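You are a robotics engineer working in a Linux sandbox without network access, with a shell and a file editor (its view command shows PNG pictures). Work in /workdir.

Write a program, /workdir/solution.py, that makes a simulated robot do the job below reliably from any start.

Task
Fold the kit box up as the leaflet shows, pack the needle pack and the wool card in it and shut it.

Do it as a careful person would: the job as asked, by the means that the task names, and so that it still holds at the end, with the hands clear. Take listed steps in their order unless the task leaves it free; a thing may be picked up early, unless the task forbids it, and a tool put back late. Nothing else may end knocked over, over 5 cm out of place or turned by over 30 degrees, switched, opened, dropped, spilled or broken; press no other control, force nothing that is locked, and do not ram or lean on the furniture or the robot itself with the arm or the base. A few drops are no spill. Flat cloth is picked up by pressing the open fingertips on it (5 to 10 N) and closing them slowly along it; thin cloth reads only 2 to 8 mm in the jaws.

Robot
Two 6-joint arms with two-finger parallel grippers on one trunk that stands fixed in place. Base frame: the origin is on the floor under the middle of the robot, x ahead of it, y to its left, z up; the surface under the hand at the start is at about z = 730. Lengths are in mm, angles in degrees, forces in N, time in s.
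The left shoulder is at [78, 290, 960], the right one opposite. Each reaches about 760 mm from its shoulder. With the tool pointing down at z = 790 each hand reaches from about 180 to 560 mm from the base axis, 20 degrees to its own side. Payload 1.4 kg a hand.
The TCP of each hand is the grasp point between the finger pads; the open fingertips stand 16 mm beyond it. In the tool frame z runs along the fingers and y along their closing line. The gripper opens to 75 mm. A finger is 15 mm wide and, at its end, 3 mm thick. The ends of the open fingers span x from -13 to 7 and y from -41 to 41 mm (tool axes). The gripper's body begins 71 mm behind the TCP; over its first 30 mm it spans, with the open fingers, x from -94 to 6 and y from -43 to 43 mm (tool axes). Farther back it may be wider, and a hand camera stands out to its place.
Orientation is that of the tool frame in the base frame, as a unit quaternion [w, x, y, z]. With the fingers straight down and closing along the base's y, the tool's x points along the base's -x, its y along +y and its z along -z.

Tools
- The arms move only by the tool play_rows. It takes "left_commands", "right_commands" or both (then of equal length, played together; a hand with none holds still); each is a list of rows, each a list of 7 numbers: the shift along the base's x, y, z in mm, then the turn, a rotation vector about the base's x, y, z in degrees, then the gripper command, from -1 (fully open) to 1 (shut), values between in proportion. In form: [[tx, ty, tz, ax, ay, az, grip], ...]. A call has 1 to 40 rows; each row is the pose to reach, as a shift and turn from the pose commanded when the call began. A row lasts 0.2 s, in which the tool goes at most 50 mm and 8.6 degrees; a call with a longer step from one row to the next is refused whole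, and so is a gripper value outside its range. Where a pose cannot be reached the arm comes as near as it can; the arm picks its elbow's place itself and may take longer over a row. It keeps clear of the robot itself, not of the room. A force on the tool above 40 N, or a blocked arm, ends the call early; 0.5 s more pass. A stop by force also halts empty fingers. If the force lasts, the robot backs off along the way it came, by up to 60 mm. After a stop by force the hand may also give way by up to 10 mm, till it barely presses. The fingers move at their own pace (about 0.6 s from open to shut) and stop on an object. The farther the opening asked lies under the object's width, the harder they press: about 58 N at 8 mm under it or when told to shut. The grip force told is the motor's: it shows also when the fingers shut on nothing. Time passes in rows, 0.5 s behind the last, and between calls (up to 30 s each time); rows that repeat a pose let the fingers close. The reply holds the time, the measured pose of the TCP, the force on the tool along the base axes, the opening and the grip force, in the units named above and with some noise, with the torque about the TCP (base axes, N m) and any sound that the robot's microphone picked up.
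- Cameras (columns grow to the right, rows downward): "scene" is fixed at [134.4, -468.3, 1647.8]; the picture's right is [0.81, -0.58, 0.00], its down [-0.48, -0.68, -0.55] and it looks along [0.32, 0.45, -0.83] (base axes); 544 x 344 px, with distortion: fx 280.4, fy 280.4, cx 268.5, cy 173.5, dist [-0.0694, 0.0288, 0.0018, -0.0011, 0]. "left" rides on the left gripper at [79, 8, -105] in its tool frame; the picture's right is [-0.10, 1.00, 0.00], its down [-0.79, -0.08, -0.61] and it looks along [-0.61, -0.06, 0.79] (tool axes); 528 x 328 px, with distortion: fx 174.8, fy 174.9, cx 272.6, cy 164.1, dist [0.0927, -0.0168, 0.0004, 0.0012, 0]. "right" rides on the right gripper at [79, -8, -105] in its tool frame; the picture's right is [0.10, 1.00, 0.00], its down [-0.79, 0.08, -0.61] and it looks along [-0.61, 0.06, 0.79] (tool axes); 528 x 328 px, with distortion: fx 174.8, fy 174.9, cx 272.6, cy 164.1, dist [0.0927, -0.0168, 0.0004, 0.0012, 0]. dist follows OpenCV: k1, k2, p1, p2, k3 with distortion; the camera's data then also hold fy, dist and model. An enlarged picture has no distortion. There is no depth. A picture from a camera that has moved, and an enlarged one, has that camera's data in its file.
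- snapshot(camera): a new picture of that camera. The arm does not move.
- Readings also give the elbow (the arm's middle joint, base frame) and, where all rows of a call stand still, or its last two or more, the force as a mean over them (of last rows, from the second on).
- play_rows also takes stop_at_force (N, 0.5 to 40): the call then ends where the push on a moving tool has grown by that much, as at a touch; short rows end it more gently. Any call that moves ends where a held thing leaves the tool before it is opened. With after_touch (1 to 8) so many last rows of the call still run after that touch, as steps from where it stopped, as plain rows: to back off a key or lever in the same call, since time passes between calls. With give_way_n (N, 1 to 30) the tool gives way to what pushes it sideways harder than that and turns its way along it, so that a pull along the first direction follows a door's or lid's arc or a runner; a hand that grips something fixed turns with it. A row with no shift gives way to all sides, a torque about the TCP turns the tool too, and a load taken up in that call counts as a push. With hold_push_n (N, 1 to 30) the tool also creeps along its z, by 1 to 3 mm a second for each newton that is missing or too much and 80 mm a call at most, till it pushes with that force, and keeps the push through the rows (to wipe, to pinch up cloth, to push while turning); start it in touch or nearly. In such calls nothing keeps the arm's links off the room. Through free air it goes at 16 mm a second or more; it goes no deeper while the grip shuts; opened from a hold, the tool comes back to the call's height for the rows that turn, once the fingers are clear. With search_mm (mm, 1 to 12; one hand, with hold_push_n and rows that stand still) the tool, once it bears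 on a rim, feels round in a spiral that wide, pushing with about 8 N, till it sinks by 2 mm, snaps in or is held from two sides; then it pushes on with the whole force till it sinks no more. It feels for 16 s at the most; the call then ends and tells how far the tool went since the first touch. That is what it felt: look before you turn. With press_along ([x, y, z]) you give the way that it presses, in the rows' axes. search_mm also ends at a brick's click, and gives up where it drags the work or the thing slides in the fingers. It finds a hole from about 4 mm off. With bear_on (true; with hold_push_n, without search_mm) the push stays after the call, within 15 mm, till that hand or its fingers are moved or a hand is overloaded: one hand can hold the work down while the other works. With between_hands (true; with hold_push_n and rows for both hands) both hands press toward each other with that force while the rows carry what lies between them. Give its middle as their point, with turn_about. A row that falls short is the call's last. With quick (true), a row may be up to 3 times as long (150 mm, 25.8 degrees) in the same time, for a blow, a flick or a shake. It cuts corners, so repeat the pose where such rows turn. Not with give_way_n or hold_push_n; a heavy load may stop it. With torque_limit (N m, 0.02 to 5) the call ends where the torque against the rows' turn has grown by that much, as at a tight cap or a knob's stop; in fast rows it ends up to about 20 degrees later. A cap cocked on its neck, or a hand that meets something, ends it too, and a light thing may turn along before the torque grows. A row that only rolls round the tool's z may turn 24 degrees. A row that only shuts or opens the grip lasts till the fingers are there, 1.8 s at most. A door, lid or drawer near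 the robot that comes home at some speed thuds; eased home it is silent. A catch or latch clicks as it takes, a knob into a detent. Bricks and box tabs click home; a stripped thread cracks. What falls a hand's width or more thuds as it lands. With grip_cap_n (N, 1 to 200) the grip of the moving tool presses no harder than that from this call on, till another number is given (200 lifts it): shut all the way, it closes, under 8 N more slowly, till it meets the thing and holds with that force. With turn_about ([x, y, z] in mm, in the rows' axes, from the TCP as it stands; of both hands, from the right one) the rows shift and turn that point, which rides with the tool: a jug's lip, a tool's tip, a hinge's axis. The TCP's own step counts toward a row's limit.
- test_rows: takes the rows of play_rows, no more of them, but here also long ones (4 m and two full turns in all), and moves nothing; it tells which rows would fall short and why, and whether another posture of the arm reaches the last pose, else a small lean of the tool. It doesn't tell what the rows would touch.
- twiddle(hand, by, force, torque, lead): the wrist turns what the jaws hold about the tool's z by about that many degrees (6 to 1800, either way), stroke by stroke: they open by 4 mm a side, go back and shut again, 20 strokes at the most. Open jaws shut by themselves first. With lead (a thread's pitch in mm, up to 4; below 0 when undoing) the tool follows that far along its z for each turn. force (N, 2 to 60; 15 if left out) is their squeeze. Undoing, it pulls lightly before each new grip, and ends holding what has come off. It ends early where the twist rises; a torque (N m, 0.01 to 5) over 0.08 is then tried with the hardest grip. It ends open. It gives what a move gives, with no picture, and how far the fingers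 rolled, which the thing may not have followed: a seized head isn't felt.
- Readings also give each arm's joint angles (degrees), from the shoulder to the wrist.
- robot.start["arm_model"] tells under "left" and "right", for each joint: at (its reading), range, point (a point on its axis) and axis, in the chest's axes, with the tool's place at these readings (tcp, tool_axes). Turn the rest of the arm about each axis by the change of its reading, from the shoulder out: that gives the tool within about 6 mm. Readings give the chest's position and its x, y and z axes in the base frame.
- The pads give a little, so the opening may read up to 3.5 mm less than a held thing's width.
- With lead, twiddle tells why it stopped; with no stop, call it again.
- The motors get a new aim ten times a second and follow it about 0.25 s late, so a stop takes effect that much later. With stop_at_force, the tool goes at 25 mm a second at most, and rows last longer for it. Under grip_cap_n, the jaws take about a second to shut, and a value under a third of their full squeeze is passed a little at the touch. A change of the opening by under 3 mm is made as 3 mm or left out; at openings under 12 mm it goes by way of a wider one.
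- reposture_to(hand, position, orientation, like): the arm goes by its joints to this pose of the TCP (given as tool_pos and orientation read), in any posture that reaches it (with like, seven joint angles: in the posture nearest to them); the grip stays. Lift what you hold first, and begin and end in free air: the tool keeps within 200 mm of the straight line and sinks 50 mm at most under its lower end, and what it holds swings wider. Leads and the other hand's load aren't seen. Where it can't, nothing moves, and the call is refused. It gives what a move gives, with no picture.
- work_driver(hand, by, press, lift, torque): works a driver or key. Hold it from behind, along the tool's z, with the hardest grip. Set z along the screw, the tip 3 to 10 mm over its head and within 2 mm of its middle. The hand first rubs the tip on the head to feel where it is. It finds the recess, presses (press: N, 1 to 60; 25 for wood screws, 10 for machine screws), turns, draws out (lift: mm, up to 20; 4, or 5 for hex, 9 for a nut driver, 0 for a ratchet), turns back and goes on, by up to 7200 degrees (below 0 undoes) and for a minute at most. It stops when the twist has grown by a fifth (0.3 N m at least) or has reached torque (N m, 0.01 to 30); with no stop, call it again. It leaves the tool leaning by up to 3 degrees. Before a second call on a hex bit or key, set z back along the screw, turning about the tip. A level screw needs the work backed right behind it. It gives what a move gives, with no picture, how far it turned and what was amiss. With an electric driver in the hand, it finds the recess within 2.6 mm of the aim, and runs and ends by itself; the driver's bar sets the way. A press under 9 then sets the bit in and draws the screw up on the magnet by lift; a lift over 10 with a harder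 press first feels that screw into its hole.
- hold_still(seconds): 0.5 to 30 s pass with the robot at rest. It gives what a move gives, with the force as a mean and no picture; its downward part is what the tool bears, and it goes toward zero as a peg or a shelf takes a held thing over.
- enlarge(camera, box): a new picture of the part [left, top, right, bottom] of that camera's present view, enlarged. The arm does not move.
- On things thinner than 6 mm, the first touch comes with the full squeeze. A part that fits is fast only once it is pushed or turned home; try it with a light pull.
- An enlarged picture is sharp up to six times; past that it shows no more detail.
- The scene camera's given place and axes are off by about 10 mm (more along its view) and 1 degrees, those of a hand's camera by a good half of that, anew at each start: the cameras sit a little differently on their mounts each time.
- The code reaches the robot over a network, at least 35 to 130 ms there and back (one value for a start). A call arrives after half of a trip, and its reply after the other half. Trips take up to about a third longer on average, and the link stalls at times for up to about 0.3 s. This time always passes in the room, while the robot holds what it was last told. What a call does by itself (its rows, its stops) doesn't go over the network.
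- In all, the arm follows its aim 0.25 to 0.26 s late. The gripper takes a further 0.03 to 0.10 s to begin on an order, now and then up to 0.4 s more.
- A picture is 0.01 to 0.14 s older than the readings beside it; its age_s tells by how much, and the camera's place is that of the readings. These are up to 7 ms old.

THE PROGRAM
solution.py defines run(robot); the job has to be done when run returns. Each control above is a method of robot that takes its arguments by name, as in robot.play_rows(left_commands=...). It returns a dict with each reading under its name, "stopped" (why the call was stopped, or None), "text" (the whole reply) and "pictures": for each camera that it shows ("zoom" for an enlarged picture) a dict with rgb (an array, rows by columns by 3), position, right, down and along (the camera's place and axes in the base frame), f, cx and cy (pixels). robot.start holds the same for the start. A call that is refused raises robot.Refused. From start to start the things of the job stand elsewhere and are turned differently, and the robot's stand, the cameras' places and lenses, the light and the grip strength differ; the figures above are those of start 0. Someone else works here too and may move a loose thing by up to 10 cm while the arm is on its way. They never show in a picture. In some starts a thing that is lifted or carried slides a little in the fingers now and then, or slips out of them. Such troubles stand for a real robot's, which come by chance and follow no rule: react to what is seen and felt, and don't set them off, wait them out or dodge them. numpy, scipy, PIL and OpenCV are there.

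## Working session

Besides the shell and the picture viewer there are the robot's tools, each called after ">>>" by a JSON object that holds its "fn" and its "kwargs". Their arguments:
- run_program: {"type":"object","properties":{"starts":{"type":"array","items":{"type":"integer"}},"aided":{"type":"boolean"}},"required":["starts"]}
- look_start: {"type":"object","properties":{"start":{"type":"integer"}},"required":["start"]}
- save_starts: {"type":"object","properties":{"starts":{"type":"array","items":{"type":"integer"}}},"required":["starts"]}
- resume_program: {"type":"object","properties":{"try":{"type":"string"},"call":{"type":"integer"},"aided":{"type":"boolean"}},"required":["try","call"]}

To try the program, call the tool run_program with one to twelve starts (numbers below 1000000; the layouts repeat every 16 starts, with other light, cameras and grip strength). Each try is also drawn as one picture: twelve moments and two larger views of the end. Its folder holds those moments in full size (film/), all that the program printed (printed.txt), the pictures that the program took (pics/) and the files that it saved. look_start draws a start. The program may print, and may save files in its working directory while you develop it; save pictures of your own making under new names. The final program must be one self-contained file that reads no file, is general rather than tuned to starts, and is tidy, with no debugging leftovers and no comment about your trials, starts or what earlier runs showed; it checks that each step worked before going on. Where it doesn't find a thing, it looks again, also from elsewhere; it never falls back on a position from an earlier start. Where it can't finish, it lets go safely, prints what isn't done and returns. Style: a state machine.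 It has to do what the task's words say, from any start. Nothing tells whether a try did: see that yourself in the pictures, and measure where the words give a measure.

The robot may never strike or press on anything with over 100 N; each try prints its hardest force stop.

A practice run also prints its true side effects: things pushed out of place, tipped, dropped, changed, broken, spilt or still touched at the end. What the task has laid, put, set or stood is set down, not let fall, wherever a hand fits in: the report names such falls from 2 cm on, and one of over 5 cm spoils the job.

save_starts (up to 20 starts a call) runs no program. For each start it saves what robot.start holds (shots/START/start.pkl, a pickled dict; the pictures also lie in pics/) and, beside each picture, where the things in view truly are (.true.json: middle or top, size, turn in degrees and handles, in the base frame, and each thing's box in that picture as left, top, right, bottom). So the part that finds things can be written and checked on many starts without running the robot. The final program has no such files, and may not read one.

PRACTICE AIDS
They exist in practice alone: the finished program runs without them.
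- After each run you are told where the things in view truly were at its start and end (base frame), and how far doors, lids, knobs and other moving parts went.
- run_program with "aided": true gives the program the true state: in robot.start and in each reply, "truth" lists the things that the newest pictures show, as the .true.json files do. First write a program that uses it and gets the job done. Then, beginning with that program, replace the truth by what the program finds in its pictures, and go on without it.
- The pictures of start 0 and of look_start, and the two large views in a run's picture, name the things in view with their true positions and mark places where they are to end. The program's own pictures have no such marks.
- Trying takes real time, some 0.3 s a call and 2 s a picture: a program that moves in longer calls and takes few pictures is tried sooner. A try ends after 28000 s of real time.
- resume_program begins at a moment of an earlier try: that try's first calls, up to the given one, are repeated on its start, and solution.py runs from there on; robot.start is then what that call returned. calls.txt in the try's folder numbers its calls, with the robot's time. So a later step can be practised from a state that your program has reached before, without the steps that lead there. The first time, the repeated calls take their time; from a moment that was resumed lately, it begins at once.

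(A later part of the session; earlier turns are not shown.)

```bash
cd /workdir; cat src/c_box.py src/e_move.py src/dev.py
```

```text
# ---------------------------------------------------------------- the box

CARD = 3.0


def mirrored(outline):
    return [(-u, v) for u, v in outline[::-1]]


_SIDE = [(86.5, -73.4), (137.5, -73.4), (137.5, 73.4), (86.5, 73.4)]
_FRONT_EAR = [(89.8, -132.3), (126, -132.3), (135.7, -113), (135.7, -73.4), (89.8, -73.4)]
_BACK_EAR = [(90, 73.4), (136, 73.4), (136, 111.3), (125.7, 131), (90, 131)]
_WING = [(82, 133.5), (83.3, 133.5), (91.3, 135.4), (99.5, 141), (107.6, 150.4), (116.6, 163.8), (125.3, 180.3),
         (125.6, 246.6), (82, 263.4)]
_INNER = [(30, -182), (32, -184.9), (63.5, -184.9), (65, -182), (80.5, -182), (83.8, -134.5)]

# name: parent, a point on the crease, the way out from the crease, outline; all on the flat blank,
# with u across it and v toward the lid
PANELS = {
    "floor": (None, (0, 76.5), (0, 1), [(-86.5, -76.5), (86.5, -76.5), (86.5, 76.5), (-86.5, 76.5)]),
    "left side": ("floor", (-86.5, 0), (-1, 0), mirrored(_SIDE)),
    "right side": ("floor", (86.5, 0), (1, 0), _SIDE),
    "left front ear": ("left side", (-113, -73.4), (0, -1), mirrored(_FRONT_EAR)),
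    "right front ear": ("right side", (113, -73.4), (0, -1), _FRONT_EAR),
    "left back ear": ("left side", (-113, 73.4), (0, 1), mirrored(_BACK_EAR)),
    "right back ear": ("right side", (113, 73.4), (0, 1), _BACK_EAR),
    "front wall": ("floor", (0, -76.5), (0, -1), [(-88.2, -127.5), (88.2, -127.5), (88.2, -76.5), (-88.2, -76.5)]),
    "wall top": ("front wall", (0, -127.5), (0, -1),
                 [(-84.2, -134.5), (84.2, -134.5), (84.2, -127.5), (-84.2, -127.5)]),
    "inner wall": ("wall top", (0, -134.5), (0, -1), _INNER + mirrored(_INNER)),
    "back wall": ("floor", (0, 76.5), (0, 1), [(-86.5, 76.5), (86.5, 76.5), (86.5, 127.5), (-86.5, 127.5)]),
    "lid": ("back wall", (0, 127.5), (0, 1), [(-83.3, 127.5), (83.3, 127.5), (83.3, 270.5), (-83.3, 270.5)]),
    "left lid wing": ("lid", (-82, 213), (-1, 0), mirrored(_WING)),
    "right lid wing": ("lid", (82, 213), (1, 0), _WING),
    "lid flap": ("lid", (0, 270.5), (0, 1), [(-77.4, 270.5), (77.4, 270.5), (66, 312.5), (-66, 312.5)]),
}
CREASES = list(PANELS)[1:]
FRONT = ["front wall", "wall top", "inner wall"]
LOCKED = {"front wall": 90, "wall top": 84, "inner wall": 96}
TRAY = {**LOCKED, "left side": 89, "right side": 89, "left front ear": 90, "right front ear": 90}
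SHUT = {"back wall": 88, "lid": 93, "lid flap": 86}
GAPING = {"back wall": 45, "lid": 40, "lid flap": 74}


def _rim():
    """Points round every panel: panel number, place, and the outward normal, on the flat blank."""
    rows = []
    for index, (_, _, _, outline) in enumerate(PANELS.values()):
        corners = vec(*outline)
        sense = np.sign(cv2.contourArea(corners.astype("f4"), True))
        for a, b in zip(corners, np.roll(corners, -1, 0)):
            count, (du, dv) = int(np.linalg.norm(b - a) / 5) + 1, unit(b - a) * sense
            rows += [(index, *(a + (b - a) * i / count), 0, dv * (i > 0), -du * (i > 0), 0) for i in range(count)]
    rows = vec(*rows)
    return rows[:, 0].astype(int), rows[:, 1:4], rows[:, 4:]


def _faces():
    """Points across every panel: panel number and place on the flat blank."""
    rows = vec(*[(index, u, v, 0) for index, (_, _, _, outline) in enumerate(PANELS.values())
                 for u in range(-132, 133, 12) for v in range(-180, 313, 12)
                 if cv2.pointPolygonTest(np.float32(outline), (u, v), False) > 0])
    return rows[:, 0].astype(int), rows[:, 1:]


RIM_PANEL, RIM, RIM_NORMAL = _rim()
FACE_PANEL, FACE = _faces()


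def springback(peak):
    """The angle at which a crease comes to rest after it was bent to a peak."""
    return max(0.0, 0.62 * (peak - 12))


class Crease:
    """A crease in space: a point on it, the way its flap would lie unfolded, and its parent's inner normal."""

    def __init__(self, point, out, up, length, angle):
        self.point, self.out, self.up, self.length, self.angle = point, out, up, length, angle

    def radial(self, angle):
        return self.out * cosd(angle) + self.up * sind(angle)

    def normal(self, angle):
        return self.up * cosd(angle) - self.out * sind(angle)

    def at(self, angle, radius):
        return self.point + radius * self.radial(angle)

    def face(self, angle, radius):
        """A point on the outer face of the flap."""
        return self.at(angle, radius) - CARD / 2 * self.normal(angle)


class Box:
    """Where the blank lies and how far each crease is folded.

    Among the angles, "tipped" runs from 0, with the floor on the table, to 1, with the back wall and the lid on it.
    """

    def __init__(self, x, y, yaw, angles=None):
        self.x, self.y, self.yaw = x, y, yaw
        self.angles = dict(angles or dict.fromkeys([*CREASES, "tipped"], 0.0))

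    def but(self, angles):
        return Box(self.x, self.y, self.yaw, {**self.angles, **angles})

    @property
    def back(self):
        return heading(self.yaw + 90)

    @property
    def away(self):
        return heading(self.yaw) * np.sign(cosd(self.yaw))

    def pair(self, part):
        """The names of the two panels of a kind, the one farther from the robot first."""
        return [f"{side} {part}" for side in (("right", "left") if cosd(self.yaw) > 0 else ("left", "right"))]

    def toward(self, goal, share):
        return Box(self.x + (goal.x - self.x) * share, self.y + (goal.y - self.y) * share,
                   self.yaw + wrapped(goal.yaw - self.yaw) * share,
                   {name: angle + (goal.angles[name] - angle) * share for name, angle in self.angles.items()})

    def place(self, away, back, up=0.0):
        """A point counted from the floor's middle: away from the robot, toward the lid, and up from the table."""
        return vec(self.x, self.y, TABLE + up) + away * self.away + back * self.back

    @cached_property
    def frames(self):
        """For each panel the turn and shift that take flat blank points (u, v, 0) into the base frame."""
        frames = {None: (turn(Z * self.yaw), vec(self.x, self.y, TABLE + CARD / 2))}
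        angles = {**self.angles, "floor": -self.angles["tipped"] * self.angles["back wall"]}
        for name, (parent, point, (du, dv), _) in PANELS.items():
            R, t = frames[parent]
            fold, pivot = turn(vec(dv, -du, 0) * angles[name]), vec(*point, 0)
            frames[name] = R @ fold, t + R @ (pivot - fold @ pivot)
        return {name: frames[name] for name in PANELS}

    def placed(self, panels, points):
        R, t = (np.array(part)[panels] for part in zip(*self.frames.values()))
        return np.einsum("nij,nj->ni", R, points) + t

    @cached_property
    def rim(self):
        """The rim points in space, their outward normals, and the normals of their panels."""
        points = self.placed(RIM_PANEL, RIM)
        return points, self.placed(RIM_PANEL, RIM + RIM_NORMAL) - points, self.placed(RIM_PANEL, RIM + Z) - points

    @cached_property
    def cloud(self):
        """Points all over the card."""
        return np.vstack([self.rim[0], self.placed(FACE_PANEL, FACE)])

    @cached_property
    def airspace(self):
        """The points that a hand must pass over: a box that lies on its lid may rock back at a touch."""
        return np.vstack([self.cloud, self.but({"tipped": 0}).cloud]) if self.angles["tipped"] else self.cloud

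    @cached_property
    def standing(self):
        """The points of the card that stand above the table."""
        return self.cloud[self.cloud[:, 2] > TABLE + 12]

    def middle(self, name):
        return self.rim[0][RIM_PANEL == list(PANELS).index(name)].mean(0)

    def crease(self, name, shift=(0, 0, 0)):
        parent, point, out, outline = PANELS[name]
        R, t = self.frames[parent]
        length = 47.5 if name == "inner wall" else max((vec(*corner) - point) @ out for corner in outline)
        return Crease(t + R @ vec(*point, 0) + shift, R @ vec(*out, 0), R[:, 2], length, self.angles[name])

    def flap(self, name, shift=(0, 0, 0)):
        """A level crease, with its flap's angle counted from the table."""
        crease, out = self.crease(name, shift), turn(Z * self.yaw) @ vec(*PANELS[name][2], 0)
        radial = crease.radial(crease.angle)
        slope = (np.degrees(np.arctan2(radial[2], radial @ out)) + 30) % 360 - 30
        return Crease(crease.point, out, Z, crease.length, slope)


# ---------------------------------------------------------------- getting about and looking

GAZE = vec(-sind(18), 0, cosd(18))   # the middle of what the fingers leave free of the picture
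LOOKOUTS = [(hand, x, y) for x, y in ((300, 180), (330, 430), (420, 120), (450, 350)) for hand in HANDS]


def fingertip(R, toward, width, tilt=0):
    """The tool point at the end of the pad of the finger that lies toward a direction; if tilted, its low corner."""
    return vec(6 * np.sign(tilt), np.sign(R[:, 1] @ toward) * width / 2, 16)


def leaning(camera_side, lean, toward=None):
    """The tool pointing down, with its wrist leant toward a direction (by default the camera's side)."""
    toward = camera_side if toward is None else toward
    return turn(np.cross(Z, toward) * lean) @ tool_axes(-Z, camera_side)


def clearance(hand, aim, points):
    balls = bulk(hand, aim)[:-5]
    return np.min(cdist(balls[:, :3], points) - balls[:, 3:], initial=100)


def best(options, what):
    """The choice with the highest score among (score, choice) pairs."""
    if not options:
        raise Trouble(f"no way was found to {what}")
    return max(options, key=lambda option: option[0])[1]


class Mover(Body):
    """Free moves round the box, and pictures that keep its model true."""

    def __init__(self, robot):
        super().__init__(robot)
        self.box = None
        self.table_edge, self.far_limit = -np.inf, np.inf
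        self.framing = {}

    def balls(self, hand):
        return bulk(hand, self.arms[hand].aim)

    def holding(self, hand):
        return self.arms[hand].aim.force.any()

    def above(self, hand, aim, margin=20):
        """The aim, lifted till the hand and its load pass over the box and over low things."""
        load = [(*(aim.tcp + aim.R @ ball[:3]), ball[3]) for ball in self.carrying]
        balls = np.vstack([bulk(hand, aim)[:-5], *load])
        lift = np.max(TABLE + (0 if load else 45) + balls[:, 3] - balls[:, 2])
        if self.box:
            cloud = self.box.airspace
            reach = (balls[:, 3:] + margin) ** 2 - cdist(balls[:, :2], cloud[:, :2], "sqeuclidean")
            lift = max(lift, np.max(np.where(reach > 0, cloud[:, 2] + np.sqrt(abs(reach)) - balls[:, 2:3], 0)))
        return aim.but(max(lift, 0) * Z)

    def route(self, hand, aim):
        """Up, across by the joints, and down to an aim. The arm draws in where it gets no higher as it is."""
        arm, options = self.arms[hand], []
        start, end = (arm.reachable(self.above(hand, a.about(TIP).but(force=(0, 0, 0))))
                      for a in (arm.aim.but(width=max(arm.aim.width, aim.width)), aim))
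        q0, q1 = arm.joints(start)[0], arm.joints(end)[0]
        count = int(max(abs(q1 - q0).max() / 7, np.linalg.norm(end.place - start.place) / 30)) + 2
        for bow in (0, 50, 100, 150):
            across = [arm.aim_at(q, start.width) for q in np.linspace(q0, q1, count)]
            across = [a.but(bow * min(1, 2.5 * t, 2.5 - 2.5 * t) * unit((arm_foot(hand) - a.place) * (1, 1, 0)))
                      for a, t in zip(across, np.linspace(0, 1, count))]
            heights = np.maximum([self.above(hand, a).place[2] for a in across], min(start.place[2], end.place[2]))
            heights = np.minimum(np.maximum.accumulate(heights), np.maximum.accumulate(heights[::-1])[::-1])
            way = [arm.reachable(a.but((heights[max(i - 1, 0):i + 2].max() - a.place[2]) * Z))
                   for i, a in enumerate(across)]
            lack = sum(self.above(hand, a, 14).place[2] - a.place[2] for a in way)
            options.append((-lack - bow / 20, [a.but(width=aim.width) for a in way]))
            if lack < 3:
                break
        return [start.but(width=arm.aim.width), *best(options, "get across"), end, aim]

    def travel(self, hand, aim, yielding=False):
        """Go to an aim through free air. The other hand makes way first, unless it holds the box."""
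        arm = self.arms[hand]
        if arm.unsure:
            self.lift(hand, 30)
            arm.regain()
        way = self.route(hand, aim)
        if not yielding and not self.holding(other(hand)):
            if min(gap(bulk(hand, step), self.balls(other(hand))) for step in way) < 25:
                self.park(other(hand))
        arm.trim[:] = 0
        self.move(hand, *way, aim, stride=40, swing=7.5)
        if arm.unsure:
            arm.regain()
            self.move(hand, aim)

    def park(self, hand):
        place = arm_foot(hand) * (1, 1.6, 1) + 190 * X
        aim = Aim(place - 15 * Z, leaning(unit(arm_foot(hand) - place), 0), OPEN)
        if np.linalg.norm(self.arms[hand].place() - aim.place) > 30:
            self.travel(hand, aim, yielding=True)

    def approach(self, hand, aim, within=2.0):
        self.travel(hand, aim)
        self.settle(hand, within=within)

    def lift(self, hand, by=40):
        arm = self.arms[hand]
        eased = arm.aim.but(force=(0, 0, 0))
        self.move(hand, eased, arm.reachable(eased.but(by * Z)))

    def let_go(self, hand, width=30, by=45):
        """Open the jaws and draw them back along the fingers."""
        arm = self.arms[hand]
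        self.move(hand, arm.aim.but(force=(0, 0, 0), width=width))
        self.move(hand, arm.reachable(arm.aim.but(-by * arm.aim.R[:, 2])))

    def picture(self, hand, table_edge=-np.inf):
        picture = self.robot.snapshot(camera=hand)["pictures"][hand]
        view = View(self.arms[hand], picture, self.balls(other(hand)), table_edge)
        if self.arms[hand].width > OPEN - 3:
            self.framing[hand] = view
        return view

    def lookout(self, hand, x, y):
        """A picture from high above the table."""
        self.travel(hand, Aim(vec(x, y if hand == "left" else -y, 970), leaning(-X, 10), OPEN))
        return self.picture(hand, self.table_edge)

    def viewpoints(self, hand, target, distance):
        """The free poses from which a hand's camera faces a target."""
        arm, home, aims = self.arms[hand], bearing(arm_foot(hand) - target), []
        holder = self.balls(other(hand)) if self.holding(other(hand)) else None
        for side, lean, roll in product(range(-105, 106, 35), (-15, 5, 25, 42), (-28, 0, 28)):
            R = turn(heading(home + side) * roll) @ leaning(heading(home + side), lean)
            aim = Aim(target, R, OPEN, HAND_CAMERA + distance * GAZE).about(TIP)
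            if arm.room([aim]) > 4:
                aim = self.above(hand, aim, 30)
                balls = bulk(hand, aim)
                if (arm.room([aim]) > 4 and trunk_gap(hand, balls) > 20
                        and np.max(balls[:-5, 0] + balls[:-5, 3]) < self.far_limit
                        and (holder is None or gap(balls, holder) > 35)):
                    aims.append(aim)
        return aims

    def foresee(self, hand, fit, aims):
        return fit.foresee([self.framing[hand].imagined(aim) for aim in aims], self.balls(other(hand)), self.table_edge)

    def look(self, hand, folded=(), touched=(), guesses=()):
        """Measure where the box lies, the creases that were just folded, and those that may have shifted a little.

        Guesses are other sets of angles that may have come about; the second view is chosen to show the first of
        them. A crease that shows poorly keeps its expected angle, unless the pictures speak against it.
        """
        arm, views, tried = self.arms[hand], [], []
        creases = {**dict.fromkeys(touched, 6.0), **dict.fromkeys(folded, 25.0)}
        rivals = [self.box.but(guess) for guess in guesses]
        if self.box.angles["back wall"] > 25 > self.box.angles["lid"]:
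            creases = {"back wall": 4.0, "lid": 3.0, **creases}
            rivals.append(self.box.but({"tipped": 1 - self.box.angles["tipped"]}))
        wanted = vec(1, 1, 0.4, *[1.2 if name in folded else 4 for name in creases])
        fit = Fit(views, self.box, creases)
        if not self.holding(other(hand)):
            self.park(other(hand))
        for count in range(5):
            foreseen = Fit([], rivals[0], creases) if guesses and count == 1 else fit
            box = foreseen.box
            target = 0.3 * box.place(0, 0) + 0.7 * np.mean([box.middle(name) for name in folded or ["floor"]], axis=0)
            aims = self.viewpoints(hand, target, 240) or self.viewpoints(hand, target, 360)
            aims = [aim for aim in aims if all(abs(arm.joints(aim)[0] - q).max() > 12 for q in tried)] or aims
            if not aims:
                break
            options = [(-np.sum((doubt / wanted) ** 2) - 0.004 * abs(arm.joints(aim)[0] - arm.q).max(), aim)
                       for aim, (doubt, _) in zip(aims, self.foresee(hand, foreseen, aims))]
            self.travel(hand, best(options, "look at the box"))
            views.append(self.picture(hand, self.table_edge))
            tried.append(arm.q)
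            fit = Fit(views, self.box, creases).search().refine()
            for rival in (Fit(views, self.box, creases), *[Fit(views, box, creases).search() for box in rivals]):
                if rival.refine().share > fit.share + 0.04 and rival.count > 0.9 * fit.count:
                    fit = rival
            if not fit.is_sound():
                views = views[-1:]
                fit = Fit(views, find_moved(views, [self.box, *rivals]), creases).search().refine()
            if fit.is_sound() and fit.count > 40:
                doubts, expected = np.sqrt(np.diag(fit.covariance)), fit.prior.angles
                self.box = fit.box.but(expected)
                if len(views) > 2 or len(views) > bool(folded) and np.all(doubts < 2 * wanted):
                    self.box = fit.box.but({name: expected[name] for name, change, doubt
                                            in zip(creases, fit.values[3:], doubts[3:]) if abs(change) < 2 * doubt > 6})
                    return
        self.box = find_lost([self.lookout(*post) for post in LOOKOUTS], self.box)
        raise Trouble("the box does not show as it should")


# ================================================================ DEV ONLY
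import pickle,os,glob,time as _time,traceback,sys as _sys
from PIL import Image
np.set_printoptions(precision=1,suppress=True,linewidth=220)
MOCK=os.getcwd().startswith('/tmp/mk')
_LOG=open('log.txt','w');_V=open('calls_log.txt','w')
def log(*a): print(*a,file=_LOG,flush=True);print(*a,file=_V,flush=True)
def vlog(*a): print(*a,file=_V,flush=True)
def things(r):
    t=r.get('truth') or [];t=t['things'] if isinstance(t,dict) else t
    return {x['name']:x for x in t}
def ab(n): return ''.join(w[0] for w in n.split())
TRUTH={}
def tstr(names=None):
    k=TRUTH.get('kit box')
    if not k: return ''
    return f"{[int(x) for x in k['centre'][:2]]} {k.get('yaw')} t{k.get('tilt')} "+' '.join(ab(n[8:])+'='+str(round(x['now'])) for n,x in sorted(TRUTH.items()) if 'now' in x and abs(x['now'])>2.5 and (names is None or n[8:] in names))
_take=Body.take
def take(s,r):
    s.calls=getattr(s,'calls',0)+1;s.now=r.get('time_s');s.last=r
    TRUTH.update(things(r))
    odd=[l for l in r['text'].split('\n') if l and not l.startswith(('time_s','left_','right_','chest ','left joints allow','right joints allow','taken','stops so far','stopped','picture'))]
    out=_take(s,r)
    st=[f for f in traceback.extract_stack() if f.name not in('take','play','move','move_both','<listcomp>','w','grip','wait','work')];where='/'.join(f.name for f in st[-2:])+':'+str(st[-1].lineno)
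    if (odd or r.get('stopped')) : (vlog if 'left the tool' in str(r.get('stopped')) else log)('  NOTE',where,(r.get('stopped') or '')[11:(160 if 'limit' in str(r.get('stopped')) else 70)],*[o[:110] for o in odd])
    if s.box and not MOCK:
        B=turn(Z*s.box.yaw);h=[h for h in HANDS if np.linalg.norm(s.arms[h].place()[:2]-(s.box.x,s.box.y))<380 and s.arms[h].place()[2]<920]
        vlog(f'   #{s.calls}',where,*[f"{x[0]}{(s.arms[x].place(s.arms[x].aim.point)-s.box.place(0,0))@B} m{s.arms[x].miss()[0]@B} w{s.arms[x].width:.1f} g{r[x+'_gripper_force']:.0f} F{np.linalg.norm(r[x+'_force']):.0f} L{np.linalg.norm(getattr(s.arms[x],'goal',s.arms[x].command)[0]-s.arms[x].reading[0]):.0f}" for x in h],'|',tstr(STATES[s.state or 'shut'][2]+['back wall' if s.state=='lid_creases' else 'wall top']))
    return out
Body.take=take
_picture=Mover.picture
class Spy:
    def __init__(s,r): s.r=r
    def __getattr__(s,n): return getattr(s.r,n)
    def snapshot(s,**k):
        s.shot=s.r.snapshot(**k);TRUTH.update(things(s.shot));return s.shot
def picture(s,hand,*a):
    v=_picture(s,hand,*a);s.calls+=1
    if not MOCK: pickle.dump({'pic':s.robot.shot['pictures'][hand],'truth':dict(TRUTH),'hand':hand,'box':s.box and (s.box.x,s.box.y,s.box.yaw,s.box.angles),'other':s.balls(other(hand)),'edge':s.table_edge,'arms':{h:dict(vars(a),aim=None) for h,a in s.arms.items()}},open(f'p{s.calls:04d}.pkl','wb'))
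    return v
Mover.picture=picture
def wrap(cls,name,after):
    f=getattr(cls,name)
    def w(s,*a,**k):
        c=getattr(s,'calls',0);r=f(s,*a,**k);after(s,r,c,*a,**k);return r
    setattr(cls,name,w)
wrap(Arm,'order',lambda s,r,c,a:setattr(s,'goal',r))
def after_look(s,r,c,hand,folded=(),touched=(),guesses=()):
    b=s.box;k=TRUTH.get('kit box');T=lambda n:TRUTH.get('kit box '+n,{}).get('now',np.nan)
    e=f"err{vec(b.x-k['centre'][0],b.y-k['centre'][1],wrapped(b.yaw-k['yaw']))}" if k and not MOCK else ''
    log(f'  see {hand[0]} ({b.x:.0f},{b.y:.0f},{b.yaw:.0f})',e,*[f"{ab(n)}={b.angles[n]:.0f}"+(f"/{T(n):.0f}" if e else '') for n in(*folded,*touched)],f'q{FIT.share:.2f}/{FIT.count}/{len(FIT.views)}',*(['TIP',k and k['tilt']] if b.angles['tipped'] or k and k['tilt']>3 else []))
wrap(Mover,'look',after_look)
def keep_fit(s,*a,**k):
    global FIT
    if not('FIT' in globals() and FIT.views is s.views and FIT.n==len(s.views) and FIT.share>s.share): FIT=s;s.n=len(s.views)
wrap(Fit,'refine',keep_fit)
wrap(Folder,'plan_stroke',lambda s,r,c,name,*a:log(f"  stroke {ab(name)} {r[0][0]} cam{(r[1].side@(s.box.back+s.box.away)):+.0f} tilt{r[1].tilt} roll{r[1].roll:.0f} d{r[1].foot:.0f} peak{r[1].peak:.0f} N{min(-s.arms[r[0]].bearable(x)[2] for x in r[1].way):.0f} room{s.arms[r[0]].room(r[1].way):.0f}"))
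wrap(Folder,'slide',lambda s,r,c,g:log(f'  slide to ({g.x:.0f},{g.y:.0f},{g.yaw:.0f})'))
for _n in('sweep_side','fold_ear','pull_front','bend_wall_top','lock_front','raise_lid','lead','shut_lid'): wrap(Folder,_n,lambda s,r,c,*a,_n=_n:log(' ',_n,f'#{c}-{s.calls}'))
if MOCK: wrap(Folder,'press_wall_top',lambda s,*a:setattr(s,'clicks',2))
def after_locate(s,r,c,name,hints):
    t=TRUTH.get(name);log('  found',name,r.place[:2],round(r.heading),t and vec(*(r.place[:2]-t['centre'][:2]),(r.heading-t['yaw']+90)%180-90),f'calls {s.calls-c}')
wrap(Job,'locate',after_locate)
wrap(View,'shift_of',lambda s,r,c,name,p:log('  shift_of',name,round(r,1)))
wrap(Job,'plan_shove',lambda s,r,c,name,l:log('  shove',name,r and (r[0],r[2])))
wrap(Job,'plan_transfer',lambda s,r,c,name,p:log('  transfer',name,r and (r[0],r[1].R[:,2]*10)))
wrap(Job,'draw_near',lambda s,r,c,name,p:log('  draw_near',name,f'#{c}-{s.calls}'))
wrap(Job,'lies_inside',lambda s,r,c,name:log('  inside',name,r,TRUTH.get(name)and(TRUTH[name]['centre'],TRUTH[name]['yaw'],TRUTH[name]['tilt'])))
_solve=Calibration.solve
def solve(s):
    m=_solve(s)
    if len(s.apexes)==2: log('  calib',len(m),m)
    return m
Calibration.solve=solve
wrap(Job,'calibrate',lambda s,r,c:log('  edge',s.table_edge,'far',round(s.far_limit),r,vec(s.box.x,s.box.y,s.box.yaw),tstr()))
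def plain(o):
    if isinstance(o,(Aim,Arm,Box,View)): return ('OBJ',type(o).__name__,{k:plain(v) for k,v in vars(o).items() if k not in('frames','rim','cloud','standing','airspace','rgb','light','tint','things','table','card')})
    if isinstance(o,Patch): return ('PATCH',tuple(o))
    if type(o) is dict: return {k:plain(v) for k,v in o.items()}
    return o
def unplain(o):
    if type(o) is tuple and len(o) and isinstance(o[0],str):
        if o[0]=='PATCH': return Patch(*o[1])
        x=globals()[o[1]].__new__(globals()[o[1]]);vars(x).update(unplain(o[2]));return x
    if type(o) is dict: return {k:unplain(v) for k,v in o.items()}
    return o
class Stop(BaseException): pass
STOP_AT=None;MAXV={};CHANGE=lambda s:None
def state_hook(name):
    f=getattr(Job,name)
    def w(s):
        if s.visits[name]==1: log(f'== {name} #{getattr(s,"calls",0)} t={getattr(s,"now",0)} real={_time.time()-T0:.0f}',tstr())
        if name not in('find_blank','calibrate','find_things','make_room') and not MOCK:
            pickle.dump((plain({k:v for k,v in vars(s).items() if k not in('robot','calibration','survey','last')}),dict(TRUTH)),open(f'st_{s.now:.1f}.pkl','wb'));vlog('STATE',name,s.calls,s.now)
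        if name==STOP_AT or s.visits[name]>MAXV.get(name,99): raise Stop
        try: return f(s)
        except Exception as e:
            log('  TROUBLE',repr(e),[f'{x.name}:{x.lineno}' for x in traceback.extract_tb(e.__traceback__)][1:]);raise
    setattr(Job,name,w)
for _n in STATES: state_hook(_n)
T0=_time.time()
def run(robot):
    global JOB
    JOB=job=Job(Spy(robot));TRUTH.update(things(robot.start));t=robot.start['time_s']
    if t>0:
        for f in sorted([f for f in glob.glob('/workdir/runs/*/st_*.pkl') if abs(float(f.split('st_')[-1][:-4])-t)<1.5],key=lambda f:(round(abs(float(f.split('st_')[-1][:-4])-t),1),f)):
            d,T=pickle.load(open(f,'rb'));d=unplain(d)
            if max(np.linalg.norm(d['arms'][h].reading[0]-robot.start[h+'_tool_pos']) for h in HANDS)<2: break
        else: raise RuntimeError(f'no state for {t}')
        vars(job).update(d);job.box.angles.setdefault('tipped',0.);TRUTH.update(T);job.visits.clear();log('resumed',f)
        for h in HANDS: job.framing[h].arm=job.arms[h];vars(job.arms[h]).setdefault('unsure',False)
        try: CHANGE(job)
        except SystemExit: return
    try: job.run()
    except Stop: pass
    log('END',job.state,f'#{job.calls} t={job.now} real={_time.time()-T0:.0f}',tstr(),*[(TRUTH[n]['centre'],TRUTH[n]['yaw']) for n in THINGS if n in TRUTH and not MOCK])
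```

```bash
cd /workdir; cat src/d_see.py; cat sm.py; cat cl.sh
```

```text
# ---------------------------------------------------------------- seeing

FINGER = vec((7, 0, 17), (-7, 0, 17), (7, 4, 17), (-7, 4, 17), (-58, 0, -28), (-58, 14, -28), (7, 28, -48),
             (-62, 28, -48), (7, 0, -72), (-95, 0, -72), (-95, 30, -72), (7, 30, -72))
PALM = vec(*product((7, -95), (60, -60), (-66, -100)))
APEXES = vec((5.5, -39.6, 15.5), (5.5, 39.6, 15.5))
CAMERA_DOUBT = (1.0, 0.25)   # mm and degrees, once the arms are calibrated
EDGE_NOISE = 3.0             # variance of an edge point, in pixels squared

# length, width and height of each thing, and the length of its coloured part
THINGS = {"wool card": (110, 51, 18, 86), "needle pack": (135, 36, 20, 135)}
Patch = namedtuple("Patch", "place heading area cut whole")


def behind(balls, origin, rays):
    """Which rays from a point meet one of these balls."""
    centres = balls[:, :3] - origin
    along = np.maximum(rays / np.linalg.norm(rays, axis=-1, keepdims=True) @ centres.T, 0)
    return ((centres ** 2).sum(1) - along ** 2 < balls[:, 3] ** 2).any(-1)


class View:
    """A picture of a hand camera, freed of distortion, with the arm's reading at that moment."""

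    def __init__(self, arm, picture, other_arm, table_edge=-np.inf):
        self.arm, self.q, self.play = arm, arm.q, arm.play
        p, R = arm.reading
        self.mount = (R.T @ (picture["position"] - p),
                      R.T @ np.column_stack([picture[axis] for axis in ("right", "down", "along")]))
        self.f, self.centre = picture["f"], vec(picture["cx"], picture["cy"])
        given, plain = (vec((self.f, 0, self.centre[0]), (0, fy, self.centre[1]), (0, 0, 1))
                        for fy in (picture.get("fy", self.f), self.f))
        source = cv2.GaussianBlur(picture["rgb"].astype("f4"), (0, 0), 0.6)
        maps = cv2.initUndistortRectifyMap(given, vec(*picture.get("dist", np.zeros(5))), None, plain,
                                           source.shape[1::-1], cv2.CV_32FC1)
        rgb = cv2.remap(source, *maps, cv2.INTER_LINEAR, borderValue=(np.nan,) * 3)
        hidden = np.isnan(rgb[..., 0]).astype("u1")
        finger = FINGER + (0, arm.width / 2, 0)
        for part in (finger, finger * (1, -1, 1), PALM):
            cv2.fillConvexPoly(hidden, cv2.convexHull(self.pixels(part, self.mounted(arm.errors)).astype("i4")), 1)
        self.free = cv2.dilate(hidden, np.ones((7, 7)), borderValue=1) == 0
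        camera = self.camera()
        pixels = np.dstack(np.indices(hidden.shape)[::-1])
        self.open = self.free & ~behind(other_arm, camera[0], self.rays(pixels, camera))
        self.rgb = np.nan_to_num(rgb) + 3
        self.sort_colours(self.open & (self.on_plane(pixels, TABLE, camera)[..., 0] > table_edge))

    def sort_colours(self, inland):
        """Balance the colours on the white table, and mark what is table, card, wool and needle pack.

        Card counts only over the table, since a wooden floor has the same colour.
        """
        light = self.rgb.mean(2)
        grey = inland & (np.ptp(self.rgb, axis=2) < 0.3 * light) & (light > 0.5 * np.percentile(light, 95))
        white = np.full(3, 200.0)
        if grey.sum() > 500:
            warmth = (self.rgb[..., 0] - self.rgb[..., 2]) / (3 * light)
            white = np.median(self.rgb[grey & (warmth < np.percentile(warmth[grey], 12) + 0.04)], axis=0)
        red, green, blue = np.moveaxis(self.rgb / white, 2, 0)
        self.light = (red + green + blue) / 3
        self.tint = (red - blue) / (3 * self.light)
        self.table = self.open & (self.light > 0.45) & (abs(self.tint) < 0.055)
        self.card = inland & (self.light > 0.2) & (self.tint > 0.08) & (1 - blue / green > 0.8 * (1 - green / red))
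        self.things = {"wool card": self.open & (red > 0.2) & (green < 0.42 * red) & (blue > green),
                       "needle pack": self.open & (green > 0.2) & (self.tint < -0.06) & (green > 1.14 * red)}

    def imagined(self, aim):
        """This view as it would be framed from another pose."""
        view = copy.copy(self)
        view.q, view.play = self.arm.joints(aim)[0], 0
        return view

    def mounted(self, errors):
        return self.mount[0] + errors[12:15], turn(errors[15:]) @ self.mount[1]

    def camera(self, errors=None):
        """The camera's place and axes in the base frame."""
        errors = self.arm.errors if errors is None else errors
        (p, R), (place, axes) = self.arm.true_pose(self.q, self.play, errors), self.mounted(errors)
        return p + R @ place, R @ axes

    def pixels(self, points, camera):
        local = (points - camera[0]) @ camera[1]
        return local[..., :2] / np.maximum(local[..., 2:], 3) * self.f + self.centre

    def rays(self, pixels, camera):
        return (pixels - self.centre) / self.f @ camera[1][:, :2].T + camera[1][:, 2]

    def on_plane(self, pixels, height, camera):
        rays = self.rays(pixels, camera)
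        return camera[0] + rays * (height - camera[0][2]) / np.minimum(rays[..., 2:], -0.05)

    @staticmethod
    def sample(image, pixels, order=0):
        return map_coordinates(image, [pixels[..., 1], pixels[..., 0]], order=order)

    def drawn(self, box, camera, scale=1):
        """Where the box would show in this picture."""
        points, _, normals = box.rim
        image = np.zeros([scale * n for n in self.open.shape], "u1")
        for face in (-CARD / 2, CARD / 2):
            corners = (((self.pixels(points + face * normals, camera) + 0.5) * scale - 0.5) * 8).astype("i4")
            for outline in np.split(corners, np.flatnonzero(np.diff(RIM_PANEL)) + 1):
                cv2.fillPoly(image, [outline], 1, shift=3)
        return image.view(bool)

    def mismatch(self, box, camera):
        drawn = self.drawn(box, camera)
        return np.count_nonzero(drawn & self.table) - np.count_nonzero(drawn & self.card)

    def outline(self, box, camera):
        """The rim points that would show against the table: their numbers, places, pixels and normals."""
        points, outward, normals = box.rim
        along = np.cross(normals, outward)
        across = np.cross(along, points - camera[0])
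        across *= np.sign((across * outward).sum(1))[:, None]
        points = points + CARD / 2 * np.sign((across * normals).sum(1))[:, None] * normals
        at = self.pixels(points, camera)
        normal = (self.pixels(points + along, camera) - at)[:, ::-1] * (1, -1)
        normal *= np.sign((normal * (self.pixels(points + 1e-2 * across, camera) - at)).sum(1))[:, None]
        normal /= np.linalg.norm(normal, axis=1)[:, None] + 1e-9
        drawn, seen = self.drawn(box, camera, 3), outward.any(1) & ((points - camera[0]) @ camera[1][:, 2] > 20)
        for step in (1, 2.5, 4):
            seen &= ~self.sample(drawn, (at + step * normal + 0.5) * 3 - 0.5)
        for step in (-3, 3):
            seen &= self.sample(self.free, at + step * normal)
        return np.flatnonzero(seen), points[seen], at[seen], normal[seen]

    def edges(self, at, normal, reach):
        """How far along its normal the card's edge lies from each pixel (nan if none), and which can be judged."""
        steps = np.arange(-reach - 1.5, reach + 1.6, 0.5)
        line = at[:, None] + steps[:, None] * normal[:, None]
        tint, light = self.sample(self.tint, line, 1), self.sample(self.light * self.open, line, 1)
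        drop = (tint[:, :-4] - tint[:, 4:]) * (light[:, 4:] > 0.33) * (light[:, :-4] > 0.12)
        best = drop[:, 1:-1].argmax(1) + 1
        before, peak, after = (drop[np.arange(len(best)), best + i] for i in (-1, 0, 1))
        offset = steps[best + 2] + 0.25 * (before - after) / np.minimum(before - 2 * peak + after, -1e-6)
        offset[(peak < 0.025) | (abs(offset) > reach + 0.5)] = np.nan
        return offset, self.sample(self.table | self.card, at + 3.5 * normal) & self.sample(self.open, at - 3 * normal)

    def slopes(self, points, at, normal, camera, rates):
        """How outline pixels move along their normals with the box's unknowns, and with the camera's pose."""
        rays = points - camera[0]
        gradient = np.column_stack([self.f * normal, ((self.centre - at) * normal).sum(1)]) @ camera[1].T
        gradient /= (rays @ camera[1][:, 2])[:, None]
        return np.einsum("knj,nj->nk", rates, gradient), -np.hstack([gradient, np.radians(np.cross(rays, gradient))])

    def find(self, name, level=TABLE):
        """The patches of a thing's colour that lie on the table or on the card."""
        _, width, height, length = THINGS[name]
        camera, patches = self.camera(), []
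        mask = cv2.morphologyEx(self.things[name].astype("u1"), cv2.MORPH_CLOSE, np.ones((5, 5)))
        for contour in cv2.findContours(mask, cv2.RETR_EXTERNAL, cv2.CHAIN_APPROX_SIMPLE)[0]:
            hull = cv2.convexHull(contour)
            if cv2.contourArea(hull) < 40:
                continue
            blob = cv2.fillConvexPoly(np.zeros_like(mask), hull, 1)
            ring, surround = (cv2.dilate(blob, np.ones((size, size))) > blob for size in (9, 27))
            foot, top = (cv2.convexHull(self.on_plane(hull[:, 0], z, camera)[:, :2].astype("f4"))
                         for z in (level, level + height))
            area, shape = cv2.intersectConvexConvex(foot, top)
            if 300 < area < 1.6 * length * width and np.mean((self.table | self.card)[surround]) > 0.3:
                middle, size, angle = cv2.minAreaRect(shape)
                cut = self.open[ring].mean() < 0.97
                whole = not cut and abs(max(size) - length) < 16 and height - 6 < min(size) < width + 12
                patches.append(Patch(vec(*middle, level), angle + 90 * (size[1] > size[0]), area, cut, whole))
        return [patch for patch in patches if patch.place[0] < 800 and abs(patch.place[1]) < 750]

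    def shift_of(self, name, patch):
        """How far the part of a thing that shows lies from where a patch has it."""
        _, width, height, length = THINGS[name]
        cells = vec(*product(range(-110, 111, 4), range(-60, 61, 4), [height]))
        pixels = self.pixels(patch.place + cells @ turn(Z * patch.heading).T, self.camera())
        expected = self.sample(self.open, pixels) & np.all(2 * abs(cells[:, :2]) < (length, width), axis=1)
        found = self.sample(self.things[name], pixels)
        if found.sum() <= 0.4 * expected.sum() or not expected.any():
            return np.inf
        return np.linalg.norm(cells[found].mean(0) - cells[expected].mean(0))


class Fit:
    """The box laid into views. Unknowns: the box's place, crease angles, and a shift and turn of each camera."""

    def __init__(self, views, box, creases=(), place=(10, 10, 4), camera=CAMERA_DOUBT):
        self.views, self.prior, self.names = views, box, list(creases)
        self.cameras = [view.camera() for view in views]
        self.size = 3 + len(self.names)
        self.spread = vec(*place, *[creases[name] for name in self.names], *np.repeat(camera * len(views), 3))
        self.values = np.zeros(len(self.spread))
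        self.covariance = np.diag(self.spread[:self.size] ** 2)
        self.share, self.count = 0.0, 0

    def model(self, values):
        old = self.prior
        angles = {name: old.angles[name] + value for name, value in zip(self.names, values[3:])}
        return (Box(*(vec(old.x, old.y, old.yaw) + values[:3]), {**old.angles, **angles}),
                [(place + change[:3], turn(change[3:]) @ axes)
                 for (place, axes), change in zip(self.cameras, values[self.size:].reshape(-1, 6))])

    @property
    def box(self):
        return self.model(self.values)[0]

    def rates(self):
        """How the rim points move with each unknown of the box."""
        steps = 0.01 * np.eye(len(self.values))[:self.size]
        return (vec(*[self.model(self.values + step)[0].rim[0] for step in steps]) - self.box.rim[0]) / 0.01

    def cost(self, values):
        box, cameras = self.model(values)
        return (sum(view.mismatch(box, camera) for view, camera in zip(self.views, cameras))
                + 8 * np.sum((values / self.spread) ** 2))

    def is_sound(self):
        """Whether most of the outline was found, and little bare table shows inside it."""
        box, cameras = self.model(self.values)
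        inside = [(view.drawn(box, camera), view) for view, camera in zip(self.views, cameras)]
        table, card = (sum(np.count_nonzero(drawn & getattr(view, kind)) for drawn, view in inside)
                       for kind in ("table", "card"))
        return self.share >= 0.7 and table < 0.25 * card

    def search(self, steps=(1, 0.5, 0.25)):
        """Match areas: scan each doubtful crease, then creep downhill in steps that are shares of each spread."""
        axes, best = np.diag(self.spread), self.cost(self.values)
        for share in steps:
            for sweep in range(12):
                start = best
                for i in np.flatnonzero(self.spread >= 3):
                    scan = 3 <= i < self.size and self.spread[i] > 10 and share == 1 and sweep < 2
                    trials = [self.values + move * axes[i]
                              for move in (np.linspace(-5, 2.5, 31) if scan else (-share, share))]
                    costs = [self.cost(trial) for trial in trials]
                    if min(costs) < best:
                        best, self.values = min(costs), trials[np.argmin(costs)]
                if best > start - 3:
                    break
        return self

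    def refine(self, reaches=(8, 5, 3, 2, 2)):
        """Match edges. Notes the share of the outline that was found, and the doubt that is left."""
        stiffness = np.diag(EDGE_NOISE / self.spread ** 2)
        for reach in reaches:
            (box, cameras), rates, parts = self.model(self.values), self.rates(), []
            for view, camera in zip(self.views, cameras):
                index, points, at, normal = view.outline(box, camera)
                offset, clear = view.edges(at, normal, reach)
                parts.append([part[clear]
                              for part in (-offset, *view.slopes(points, at, normal, camera, rates[:, index]))])
            misses, by_box, by_camera = zip(*parts)
            miss, slopes = np.concatenate(misses), np.hstack([np.vstack(by_box), block_diag(*by_camera)])
            for _ in range(4):
                weight = np.nan_to_num(1 / (1 + (miss / max(0.6, reach / 4)) ** 2))
                normal = slopes.T @ (slopes * weight[:, None]) + stiffness
                step = -np.linalg.solve(normal, slopes.T @ np.nan_to_num(weight * miss) + stiffness @ self.values)
                self.values += step
                miss = miss + slopes @ step
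        self.count = np.count_nonzero(abs(miss) < 1.2)
        self.share = self.count / max(len(miss), 1)
        self.covariance = EDGE_NOISE * np.linalg.inv(normal)[:self.size, :self.size]
        return self

    def foresee(self, views, other_arm, table_edge):
        """For each imagined view: the doubt that it would leave, and how much of the outline it would show."""
        box, rates, results = self.box, self.rates(), []
        known = block_diag(np.linalg.inv(self.covariance), np.diag(np.repeat(CAMERA_DOUBT, 3) ** -2))
        for view in views:
            camera = view.camera()
            index, points, at, normal = view.outline(box, camera)
            clear = view.on_plane(at + 4 * normal, TABLE, camera)[:, 0] > table_edge
            clear &= ~behind(other_arm, camera[0], points - camera[0])
            slopes = np.hstack(view.slopes(points, at, normal, camera, rates[:, index]))[clear]
            variances = np.diag(np.linalg.inv(known + slopes.T @ slopes / EDGE_NOISE))
            results.append((np.sqrt(variances[:self.size]), clear.sum()))
        return results


CELL = 5.0
GRID = np.dstack([*np.meshgrid(np.arange(100, 900, CELL), np.arange(-700, 700, CELL), indexing="ij"),
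                  np.full((160, 280), TABLE)])


def from_above(views, kind):
    """In how many views each cell of the table's plane shows as table, as card, or at all (open)."""
    return sum(view.sample(getattr(view, kind), view.pixels(GRID, view.camera())).astype("f4") for view in views)


def find_blank(views):
    """The place and turn at which the flat blank best covers the card that is seen."""
    evidence, finds = from_above(views, "card") - from_above(views, "table"), []
    for yaw in range(-180, 180, 6):
        shape = np.zeros((151, 151), "u1")
        for *_, outline in PANELS.values():
            corners = vec(*outline) @ turn(Z * yaw)[:2, :2].T / CELL + 75
            cv2.fillPoly(shape, [corners[:, ::-1].round().astype("i4")], 1)
        weights = 1.6 * shape - 0.6 * cv2.dilate(shape, np.ones((15, 15)))
        score = cv2.filter2D(evidence, -1, weights.astype("f4"), borderType=cv2.BORDER_CONSTANT)
        finds.append((score.max(), *GRID.reshape(-1, 3)[score.argmax(), :2], yaw))
    return Box(*max(finds)[1:])


def find_moved(views, boxes):
    """Of these boxes, shifted and turned by up to a hand's breadth or so, the one that covers the card best."""
    fits = [Fit(views, box, place=(40, 40, 16)).search((1, 0.5, 0.25, 0.12)) for box in boxes]
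    return min(fits, key=lambda fit: fit.cost(fit.values)).box


def find_lost(views, box):
    """A partly folded box anywhere on the table."""
    evidence = cv2.blur(from_above(views, "card") - from_above(views, "table"), (31, 31))
    x, y, _ = GRID.reshape(-1, 3)[evidence.argmax()] - box.cloud.mean(0) + box.place(0, 0)
    return find_moved(views, [box, *[Box(x, y, box.yaw + turned, box.angles) for turned in (-50, 0, 50)]])


def find_table_edge(views, box):
    """The x at which the white table begins. Where that does not show, as far as the flat blank reaches."""
    blank = cv2.convexHull(((box.cloud[:, 1::-1] - GRID[0, 0, 1::-1]) / CELL).astype("i4"))
    bare = (abs(GRID[..., 1]) < 320) & (cv2.fillConvexPoly(np.zeros(GRID.shape[:2], "u1"), blank, 1) == 0)
    white, seen = (np.convolve((from_above(views, kind) * bare).sum(1), np.ones(5), "valid")
                   for kind in ("table", "open"))
    xs = GRID[5:-4, 0, 0]
    step = (white[5:] / (seen[5:] + 50) - (white[:-5] + 50) / (seen[:-5] + 50)) * (xs < box.x - 80)
    return xs[step.argmax()] if step.max() > 0.25 else box.cloud[:, 0].min()


def find_apexes(views):
    """The pixels of the two dark fingertips, which alone stay put in all views of one camera."""
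    still, finds, zoom = np.median([view.rgb.max(2) for view in views], axis=0), [], 8
    for u, v in views[0].pixels(APEXES, views[0].mount).astype(int) - 25:
        window = still[v:v + 55, u:u + 51]
        level = 0.45 * np.percentile(window, 5) + 0.55 * np.median(window[:12])
        dark = cv2.resize(window, None, fx=zoom, fy=zoom, interpolation=cv2.INTER_CUBIC) < level
        _, labels, stats, _ = cv2.connectedComponentsWithStats(dark.astype("u1"))
        rows, columns = np.nonzero(labels == 1 + np.argmax(stats[1:, cv2.CC_STAT_AREA]))
        finds.append((u + (columns[rows < rows.min() + 1.5 * zoom].mean() + 0.5) / zoom - 0.5,
                      v + rows.min() / zoom - 0.5))
    return vec(*finds)


class Calibration:
    """Both arms' errors and the blank's place, from the camera poses that pictures of the flat blank tell."""

    SPREAD = np.tile(np.repeat((2, 2, 8, 1, 6, 0.7), 3), 2)

    def __init__(self, arms, box):
        self.arms, self.box, self.sightings, self.apexes = arms, box, [], {}

    def add(self, view):
        """Note where the camera is on the blank. False if the blank does not show well."""
        fit = Fit([view], self.box, place=(0.01,) * 3, camera=(10, 3)).search().refine()
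        if fit.share < 0.85 or fit.count < 110:
            return False
        (place, axes), (R, t) = fit.model(fit.values)[1][0], self.box.frames["floor"]
        self.sightings.append((view, R.T @ (place - t), R.T @ axes))
        return True

    def misses(self, values):
        errors, (R, t) = dict(zip(HANDS, values[3:].reshape(2, 18))), Box(*values[:3]).frames["floor"]
        parts = []
        for view, on_blank, turned in self.sightings:
            place, axes = view.camera(errors[view.arm.hand])
            parts += [place + 250 * axes[:, 2] - t - R @ (on_blank + 250 * turned[:, 2]),
                      4 * rotvec(axes @ (R @ turned).T)]
        for hand, (view, found) in self.apexes.items():
            parts.append(5 * (view.pixels(APEXES, view.mounted(errors[hand])) - found).ravel())
        return np.concatenate([*parts, values[3:] / self.SPREAD])

    def solve(self):
        """Update the arms and the blank. Gives the miss of each sighting, in mm."""
        start = np.concatenate([(self.box.x, self.box.y, self.box.yaw), *[self.arms[hand].errors for hand in HANDS]])
        result = least_squares(self.misses, start, loss="soft_l1", f_scale=2, x_scale="jac", max_nfev=15)
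        self.box = Box(*result.x[:3])
        for hand, errors in zip(HANDS, result.x[3:].reshape(2, 18)):
            self.arms[hand].errors = errors
            self.arms[hand].rest()
        return np.linalg.norm(result.fun[:6 * len(self.sightings)].reshape(-1, 6), axis=1)
import sys,glob,re,collections
# sm.py RUN : short account of each try
for d in sorted(glob.glob(f'/workdir/runs/{sys.argv[1]}*'),key=lambda d:int(d.split('start')[-1])):
    L=open(d+'/log.txt').read().split('\n');out=[];st=None;c=collections.Counter();errs=[];qs=[]
    def flush():
        if st: out.append(st[:5]+':'+','.join(f'{k}{v if v>1 else ""}' for k,v in c.items()))
        c.clear()
    T=[]
    for l in L:
        w=l.split()
        if not w: continue
        if w[0]=='==': flush();st=w[1] if w[1] not in('find_blank','calibrate','find_things') else None
        elif w[0]=='stroke': c[w[1]]+=1
        elif w[0] in('slide','sweep_side','fold_ear','pull_front','bend_wall_top','lock_front','raise_lid','lead','shut_lid','shove','transfer'): c[w[0][:3]+w[0].partition('_')[2][:1]]+=1
        elif w[0]=='TROUBLE':
            m=re.match(r".*?\(['\"](.*?)['\"]\).*?\[(.*)\]",l);T.append((m.group(1)[:38]+'@'+'/'.join(x.strip(" '") for x in m.group(2).split(',') if not x.strip(" '").startswith(('w:','move','play')))) if m else l[:150])
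        elif w[0]=='NOTE':
            k='blk' if 'blocked' in l else 'F40' if '40 N' in l else 'body' if 'body' in l else 'click'*l.count('click')+('P' if 'press' in l else '') if 'click' in l else 'thud' if 'thud' in l else 'note';c[k]+=1
        elif w[0]=='see':
            m=re.search(r'err\[(.*?)\]',l)
            if m: errs.append([float(x) for x in m.group(1).split()])
            qs.append(float(re.search(r' q([\d.]+)',l).group(1)))
        elif w[0]=='edge': out.append('edge'+w[1][:3])
        elif w[0]=='inside' and 'False' in l: c['OUT']+=1
    flush()
    import numpy as np
    e=np.array(errs) if errs else np.zeros((1,3))
    print(d.split('/')[-1],' '.join(out),'| err',np.median(e,0)[:2].round(),'sd',e.std(0)[:2].round(1),'q',min(qs or [0]))
    for t,n in collections.Counter(T).items(): print('    T',n,t)
    print('   ',[l for l in L if l.startswith('END')][-1][:230] if any(l.startswith('END') for l in L) else 'NO END '+L[-2][:100])
#!/bin/bash
# cl.sh RUN from to [pattern-to-drop]
awk -v a=$2 -v b=$3 '{if(match($0,/^ +#[0-9]+/)){n=substr($1,2)+0}; if(n>=a&&n<=b)print}' /workdir/runs/$1*/calls_log.txt | grep -v "${4:-settle\|travel}" | sed 's/  */ /g;s/\[ /[/g;s/ \]/]/g;s/^ //;s/ [a-z_<>]*\// /' | cut -c1-200
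```

```bash
cd /workdir; ls runs | tail -15; sed -n '/== ears/,/== lid_creases/p' runs/098_start67/log.txt | cut -c1-220; sed -n '/== lid_creases/,$p' runs/098_start67/log.txt | head -30 | cut -c1-220
```

```text
095_start54
096_start54
097_start54
098_start44
098_start52
098_start55
098_start56
098_start59
098_start60
098_start66
098_start67
098_start69
098_start71
098_start78
098_start79
== ears #537 t=1085.4 real=504 [485, 72] 173.0 t0 lbe=-18 lfe=-18 ls=87 rbe=-21 rfe=-20 rs=88
  slide to (412,20,177)
  see r (422,25,176) err[8.1 1.3 0.2] q0.93/134/1
  fold_ear #557-567
  fold_ear #567-579
  see r (419,24,176) err[ 4.3 -0.5 -1.1] lbe=95/95 rbe=90/88 ls=91/88 rs=87/88 q0.96/300/3
  fold_ear #595-605
  fold_ear #605-616
  see l (419,24,176) err[4.3 0.2 0.3] lfe=94/92 rfe=90/92 ls=92/88 rs=87/88 q0.94/336/3
== front_wall #624 t=1317.3 real=613 [415, 24] 176.0 t0 lbe=95 lfe=92 ls=88 rbe=88 rfe=92 rs=88
  stroke iw l cam-1 tilt0 roll33 d6 peak37 N23 room23
  see l (420,27,176) err[5.2 2.  0.2] iw=12/11 q0.96/317/2
  stroke iw l cam-1 tilt0 roll33 d6 peak49 N23 room23
  see l (421,30,176) err[5.1 1.5 0.1] iw=22/21 q0.95/318/2
  pull_front #664-681
  see l (421,27,176) err[ 4.8  0.1 -0.3] fw=50/50 iw=22/22 q0.94/421/2
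== wall_top #689 t=1451.2 real=673 [416, 27] 176.0 t0 fw=50 iw=22 lbe=95 lfe=92 ls=86 rbe=88 rfe=91 rs=88
  bend_wall_top #689-708
  see l (422,26,176) err[ 5.7 -0.6 -0.3] fw=45/47 iw=12/17 wt=40/35 q0.90/669/3
== inner_wall #718 t=1515.8 real=705 [416, 27] 176.0 t0 fw=47 iw=17 lbe=95 lfe=92 ls=86 rbe=88 rfe=91 rs=87 wt=35
  NOTE inner_wall/lock_front:1582  heard: click, click
  lock_front #718-751
  see l (420,26,176) err[ 5.4 -0.   0.2] fw=89/90 q0.96/339/2
  see l (420,26,176) err[ 4.9  0.  -0.3] fw=88/89 ls=95/90 rs=88/90 lbe=99/95 rbe=90/88 q0.96/301/2
== back_wall #772 t=1619.9 real=762 [415, 26] 176.0 t0 fw=89 iw=88 lbe=95 lfe=90 ls=90 rbe=88 rfe=90 rs=90 wt=92
  stroke lf r cam-1 tilt0 roll33 d10 peak40 N23 room34
  see r (422,29,176) err[ 6.2 -1.4  0. ] lf=17/16 q0.94/318/2
  stroke lf r cam-1 tilt0 roll33 d11 peak59 N23 room33
  see r (422,30,176) err[ 5.2 -1.1 -0.3] lf=28/26 q0.92/314/2
  raise_lid #817-836
  see r (425,28,175) err[ 8.1 -2.6 -0.4] bw=32/28 lf=4/3 l=14/18 q0.86/430/2
  raise_lid #842-858
  see r (426,28,174) err[ 8.  -1.7  0.1] bw=41/36 lf=-3/-2 l=14/18 q0.85/408/2
== lid_creases #864 t=1810.9 real=872 [418, 30] 174.0 t0 bw=36 fw=89 iw=88 lbe=95 lfe=90 ls=90 l=18 rbe=88 rfe=90 rs=89 wt=92
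== lid_creases #864 t=1810.9 real=872 [418, 30] 174.0 t0 bw=36 fw=89 iw=88 lbe=95 lfe=90 ls=90 l=18 rbe=88 rfe=90 rs=89 wt=92
  lead #864-872
  see r (420,21,169) err[ 9.4 11.   0.1] l=17/16 q0.99/136/1 TIP 33
  lead #875-882
  see r (391,38,170) err[ 7.3 -0.5  0.2] q0.93/225/2
  lead #887-894
  see r (389,26,164) err[12.8  9.1  0.2] l=16/16 q0.92/249/2 TIP 32
  lead #898-904
  see r (386,39,170) err[8.6 1.8 0.5] q0.82/136/1
  lead #906-913
  see r (382,28,164) err[10.1  0.3 -0.4] l=18/17 q0.94/156/1
  lead #915-922
  see r (378,19,158) err[7.  0.6 0.2] l=18/17 q0.90/120/1
  lead #924-930
  see r (378,11,153) err[ 9.   0.5 -0. ] l=18/17 q0.86/121/1
  lead #932-939
  see r (382,3,149) err[10.6 -0.6 -0.4] l=20/17 q0.88/124/1
  lead #941-947
  see r (387,-11,144) err[ 4.9 -7.4  0. ] l=20/18 q0.80/105/1
  lead #949-955
  see r (392,-16,137) err[ 5.9 -1.4 -0.9] l=17/17 q0.96/151/1
  lead #958-965
  see r (394,-27,130) err[ 5.1 -0.8 -1. ] l=16/16 q0.94/150/1
  lead #968-978
  see r (395,-37,129) err[ 0.4 -7.6  0.3] l=16/17 q0.89/140/1
  lead #983-993
  see r (409,-32,128) err[ 5.1 -1.2 -1. ] l=14/17 q0.88/146/1
  lead #998-1008
  see r (407,-40,129) err[ 0.5 -7.8  0.6] l=14/17 q0.81/141/1
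  lead #1013-1023
```

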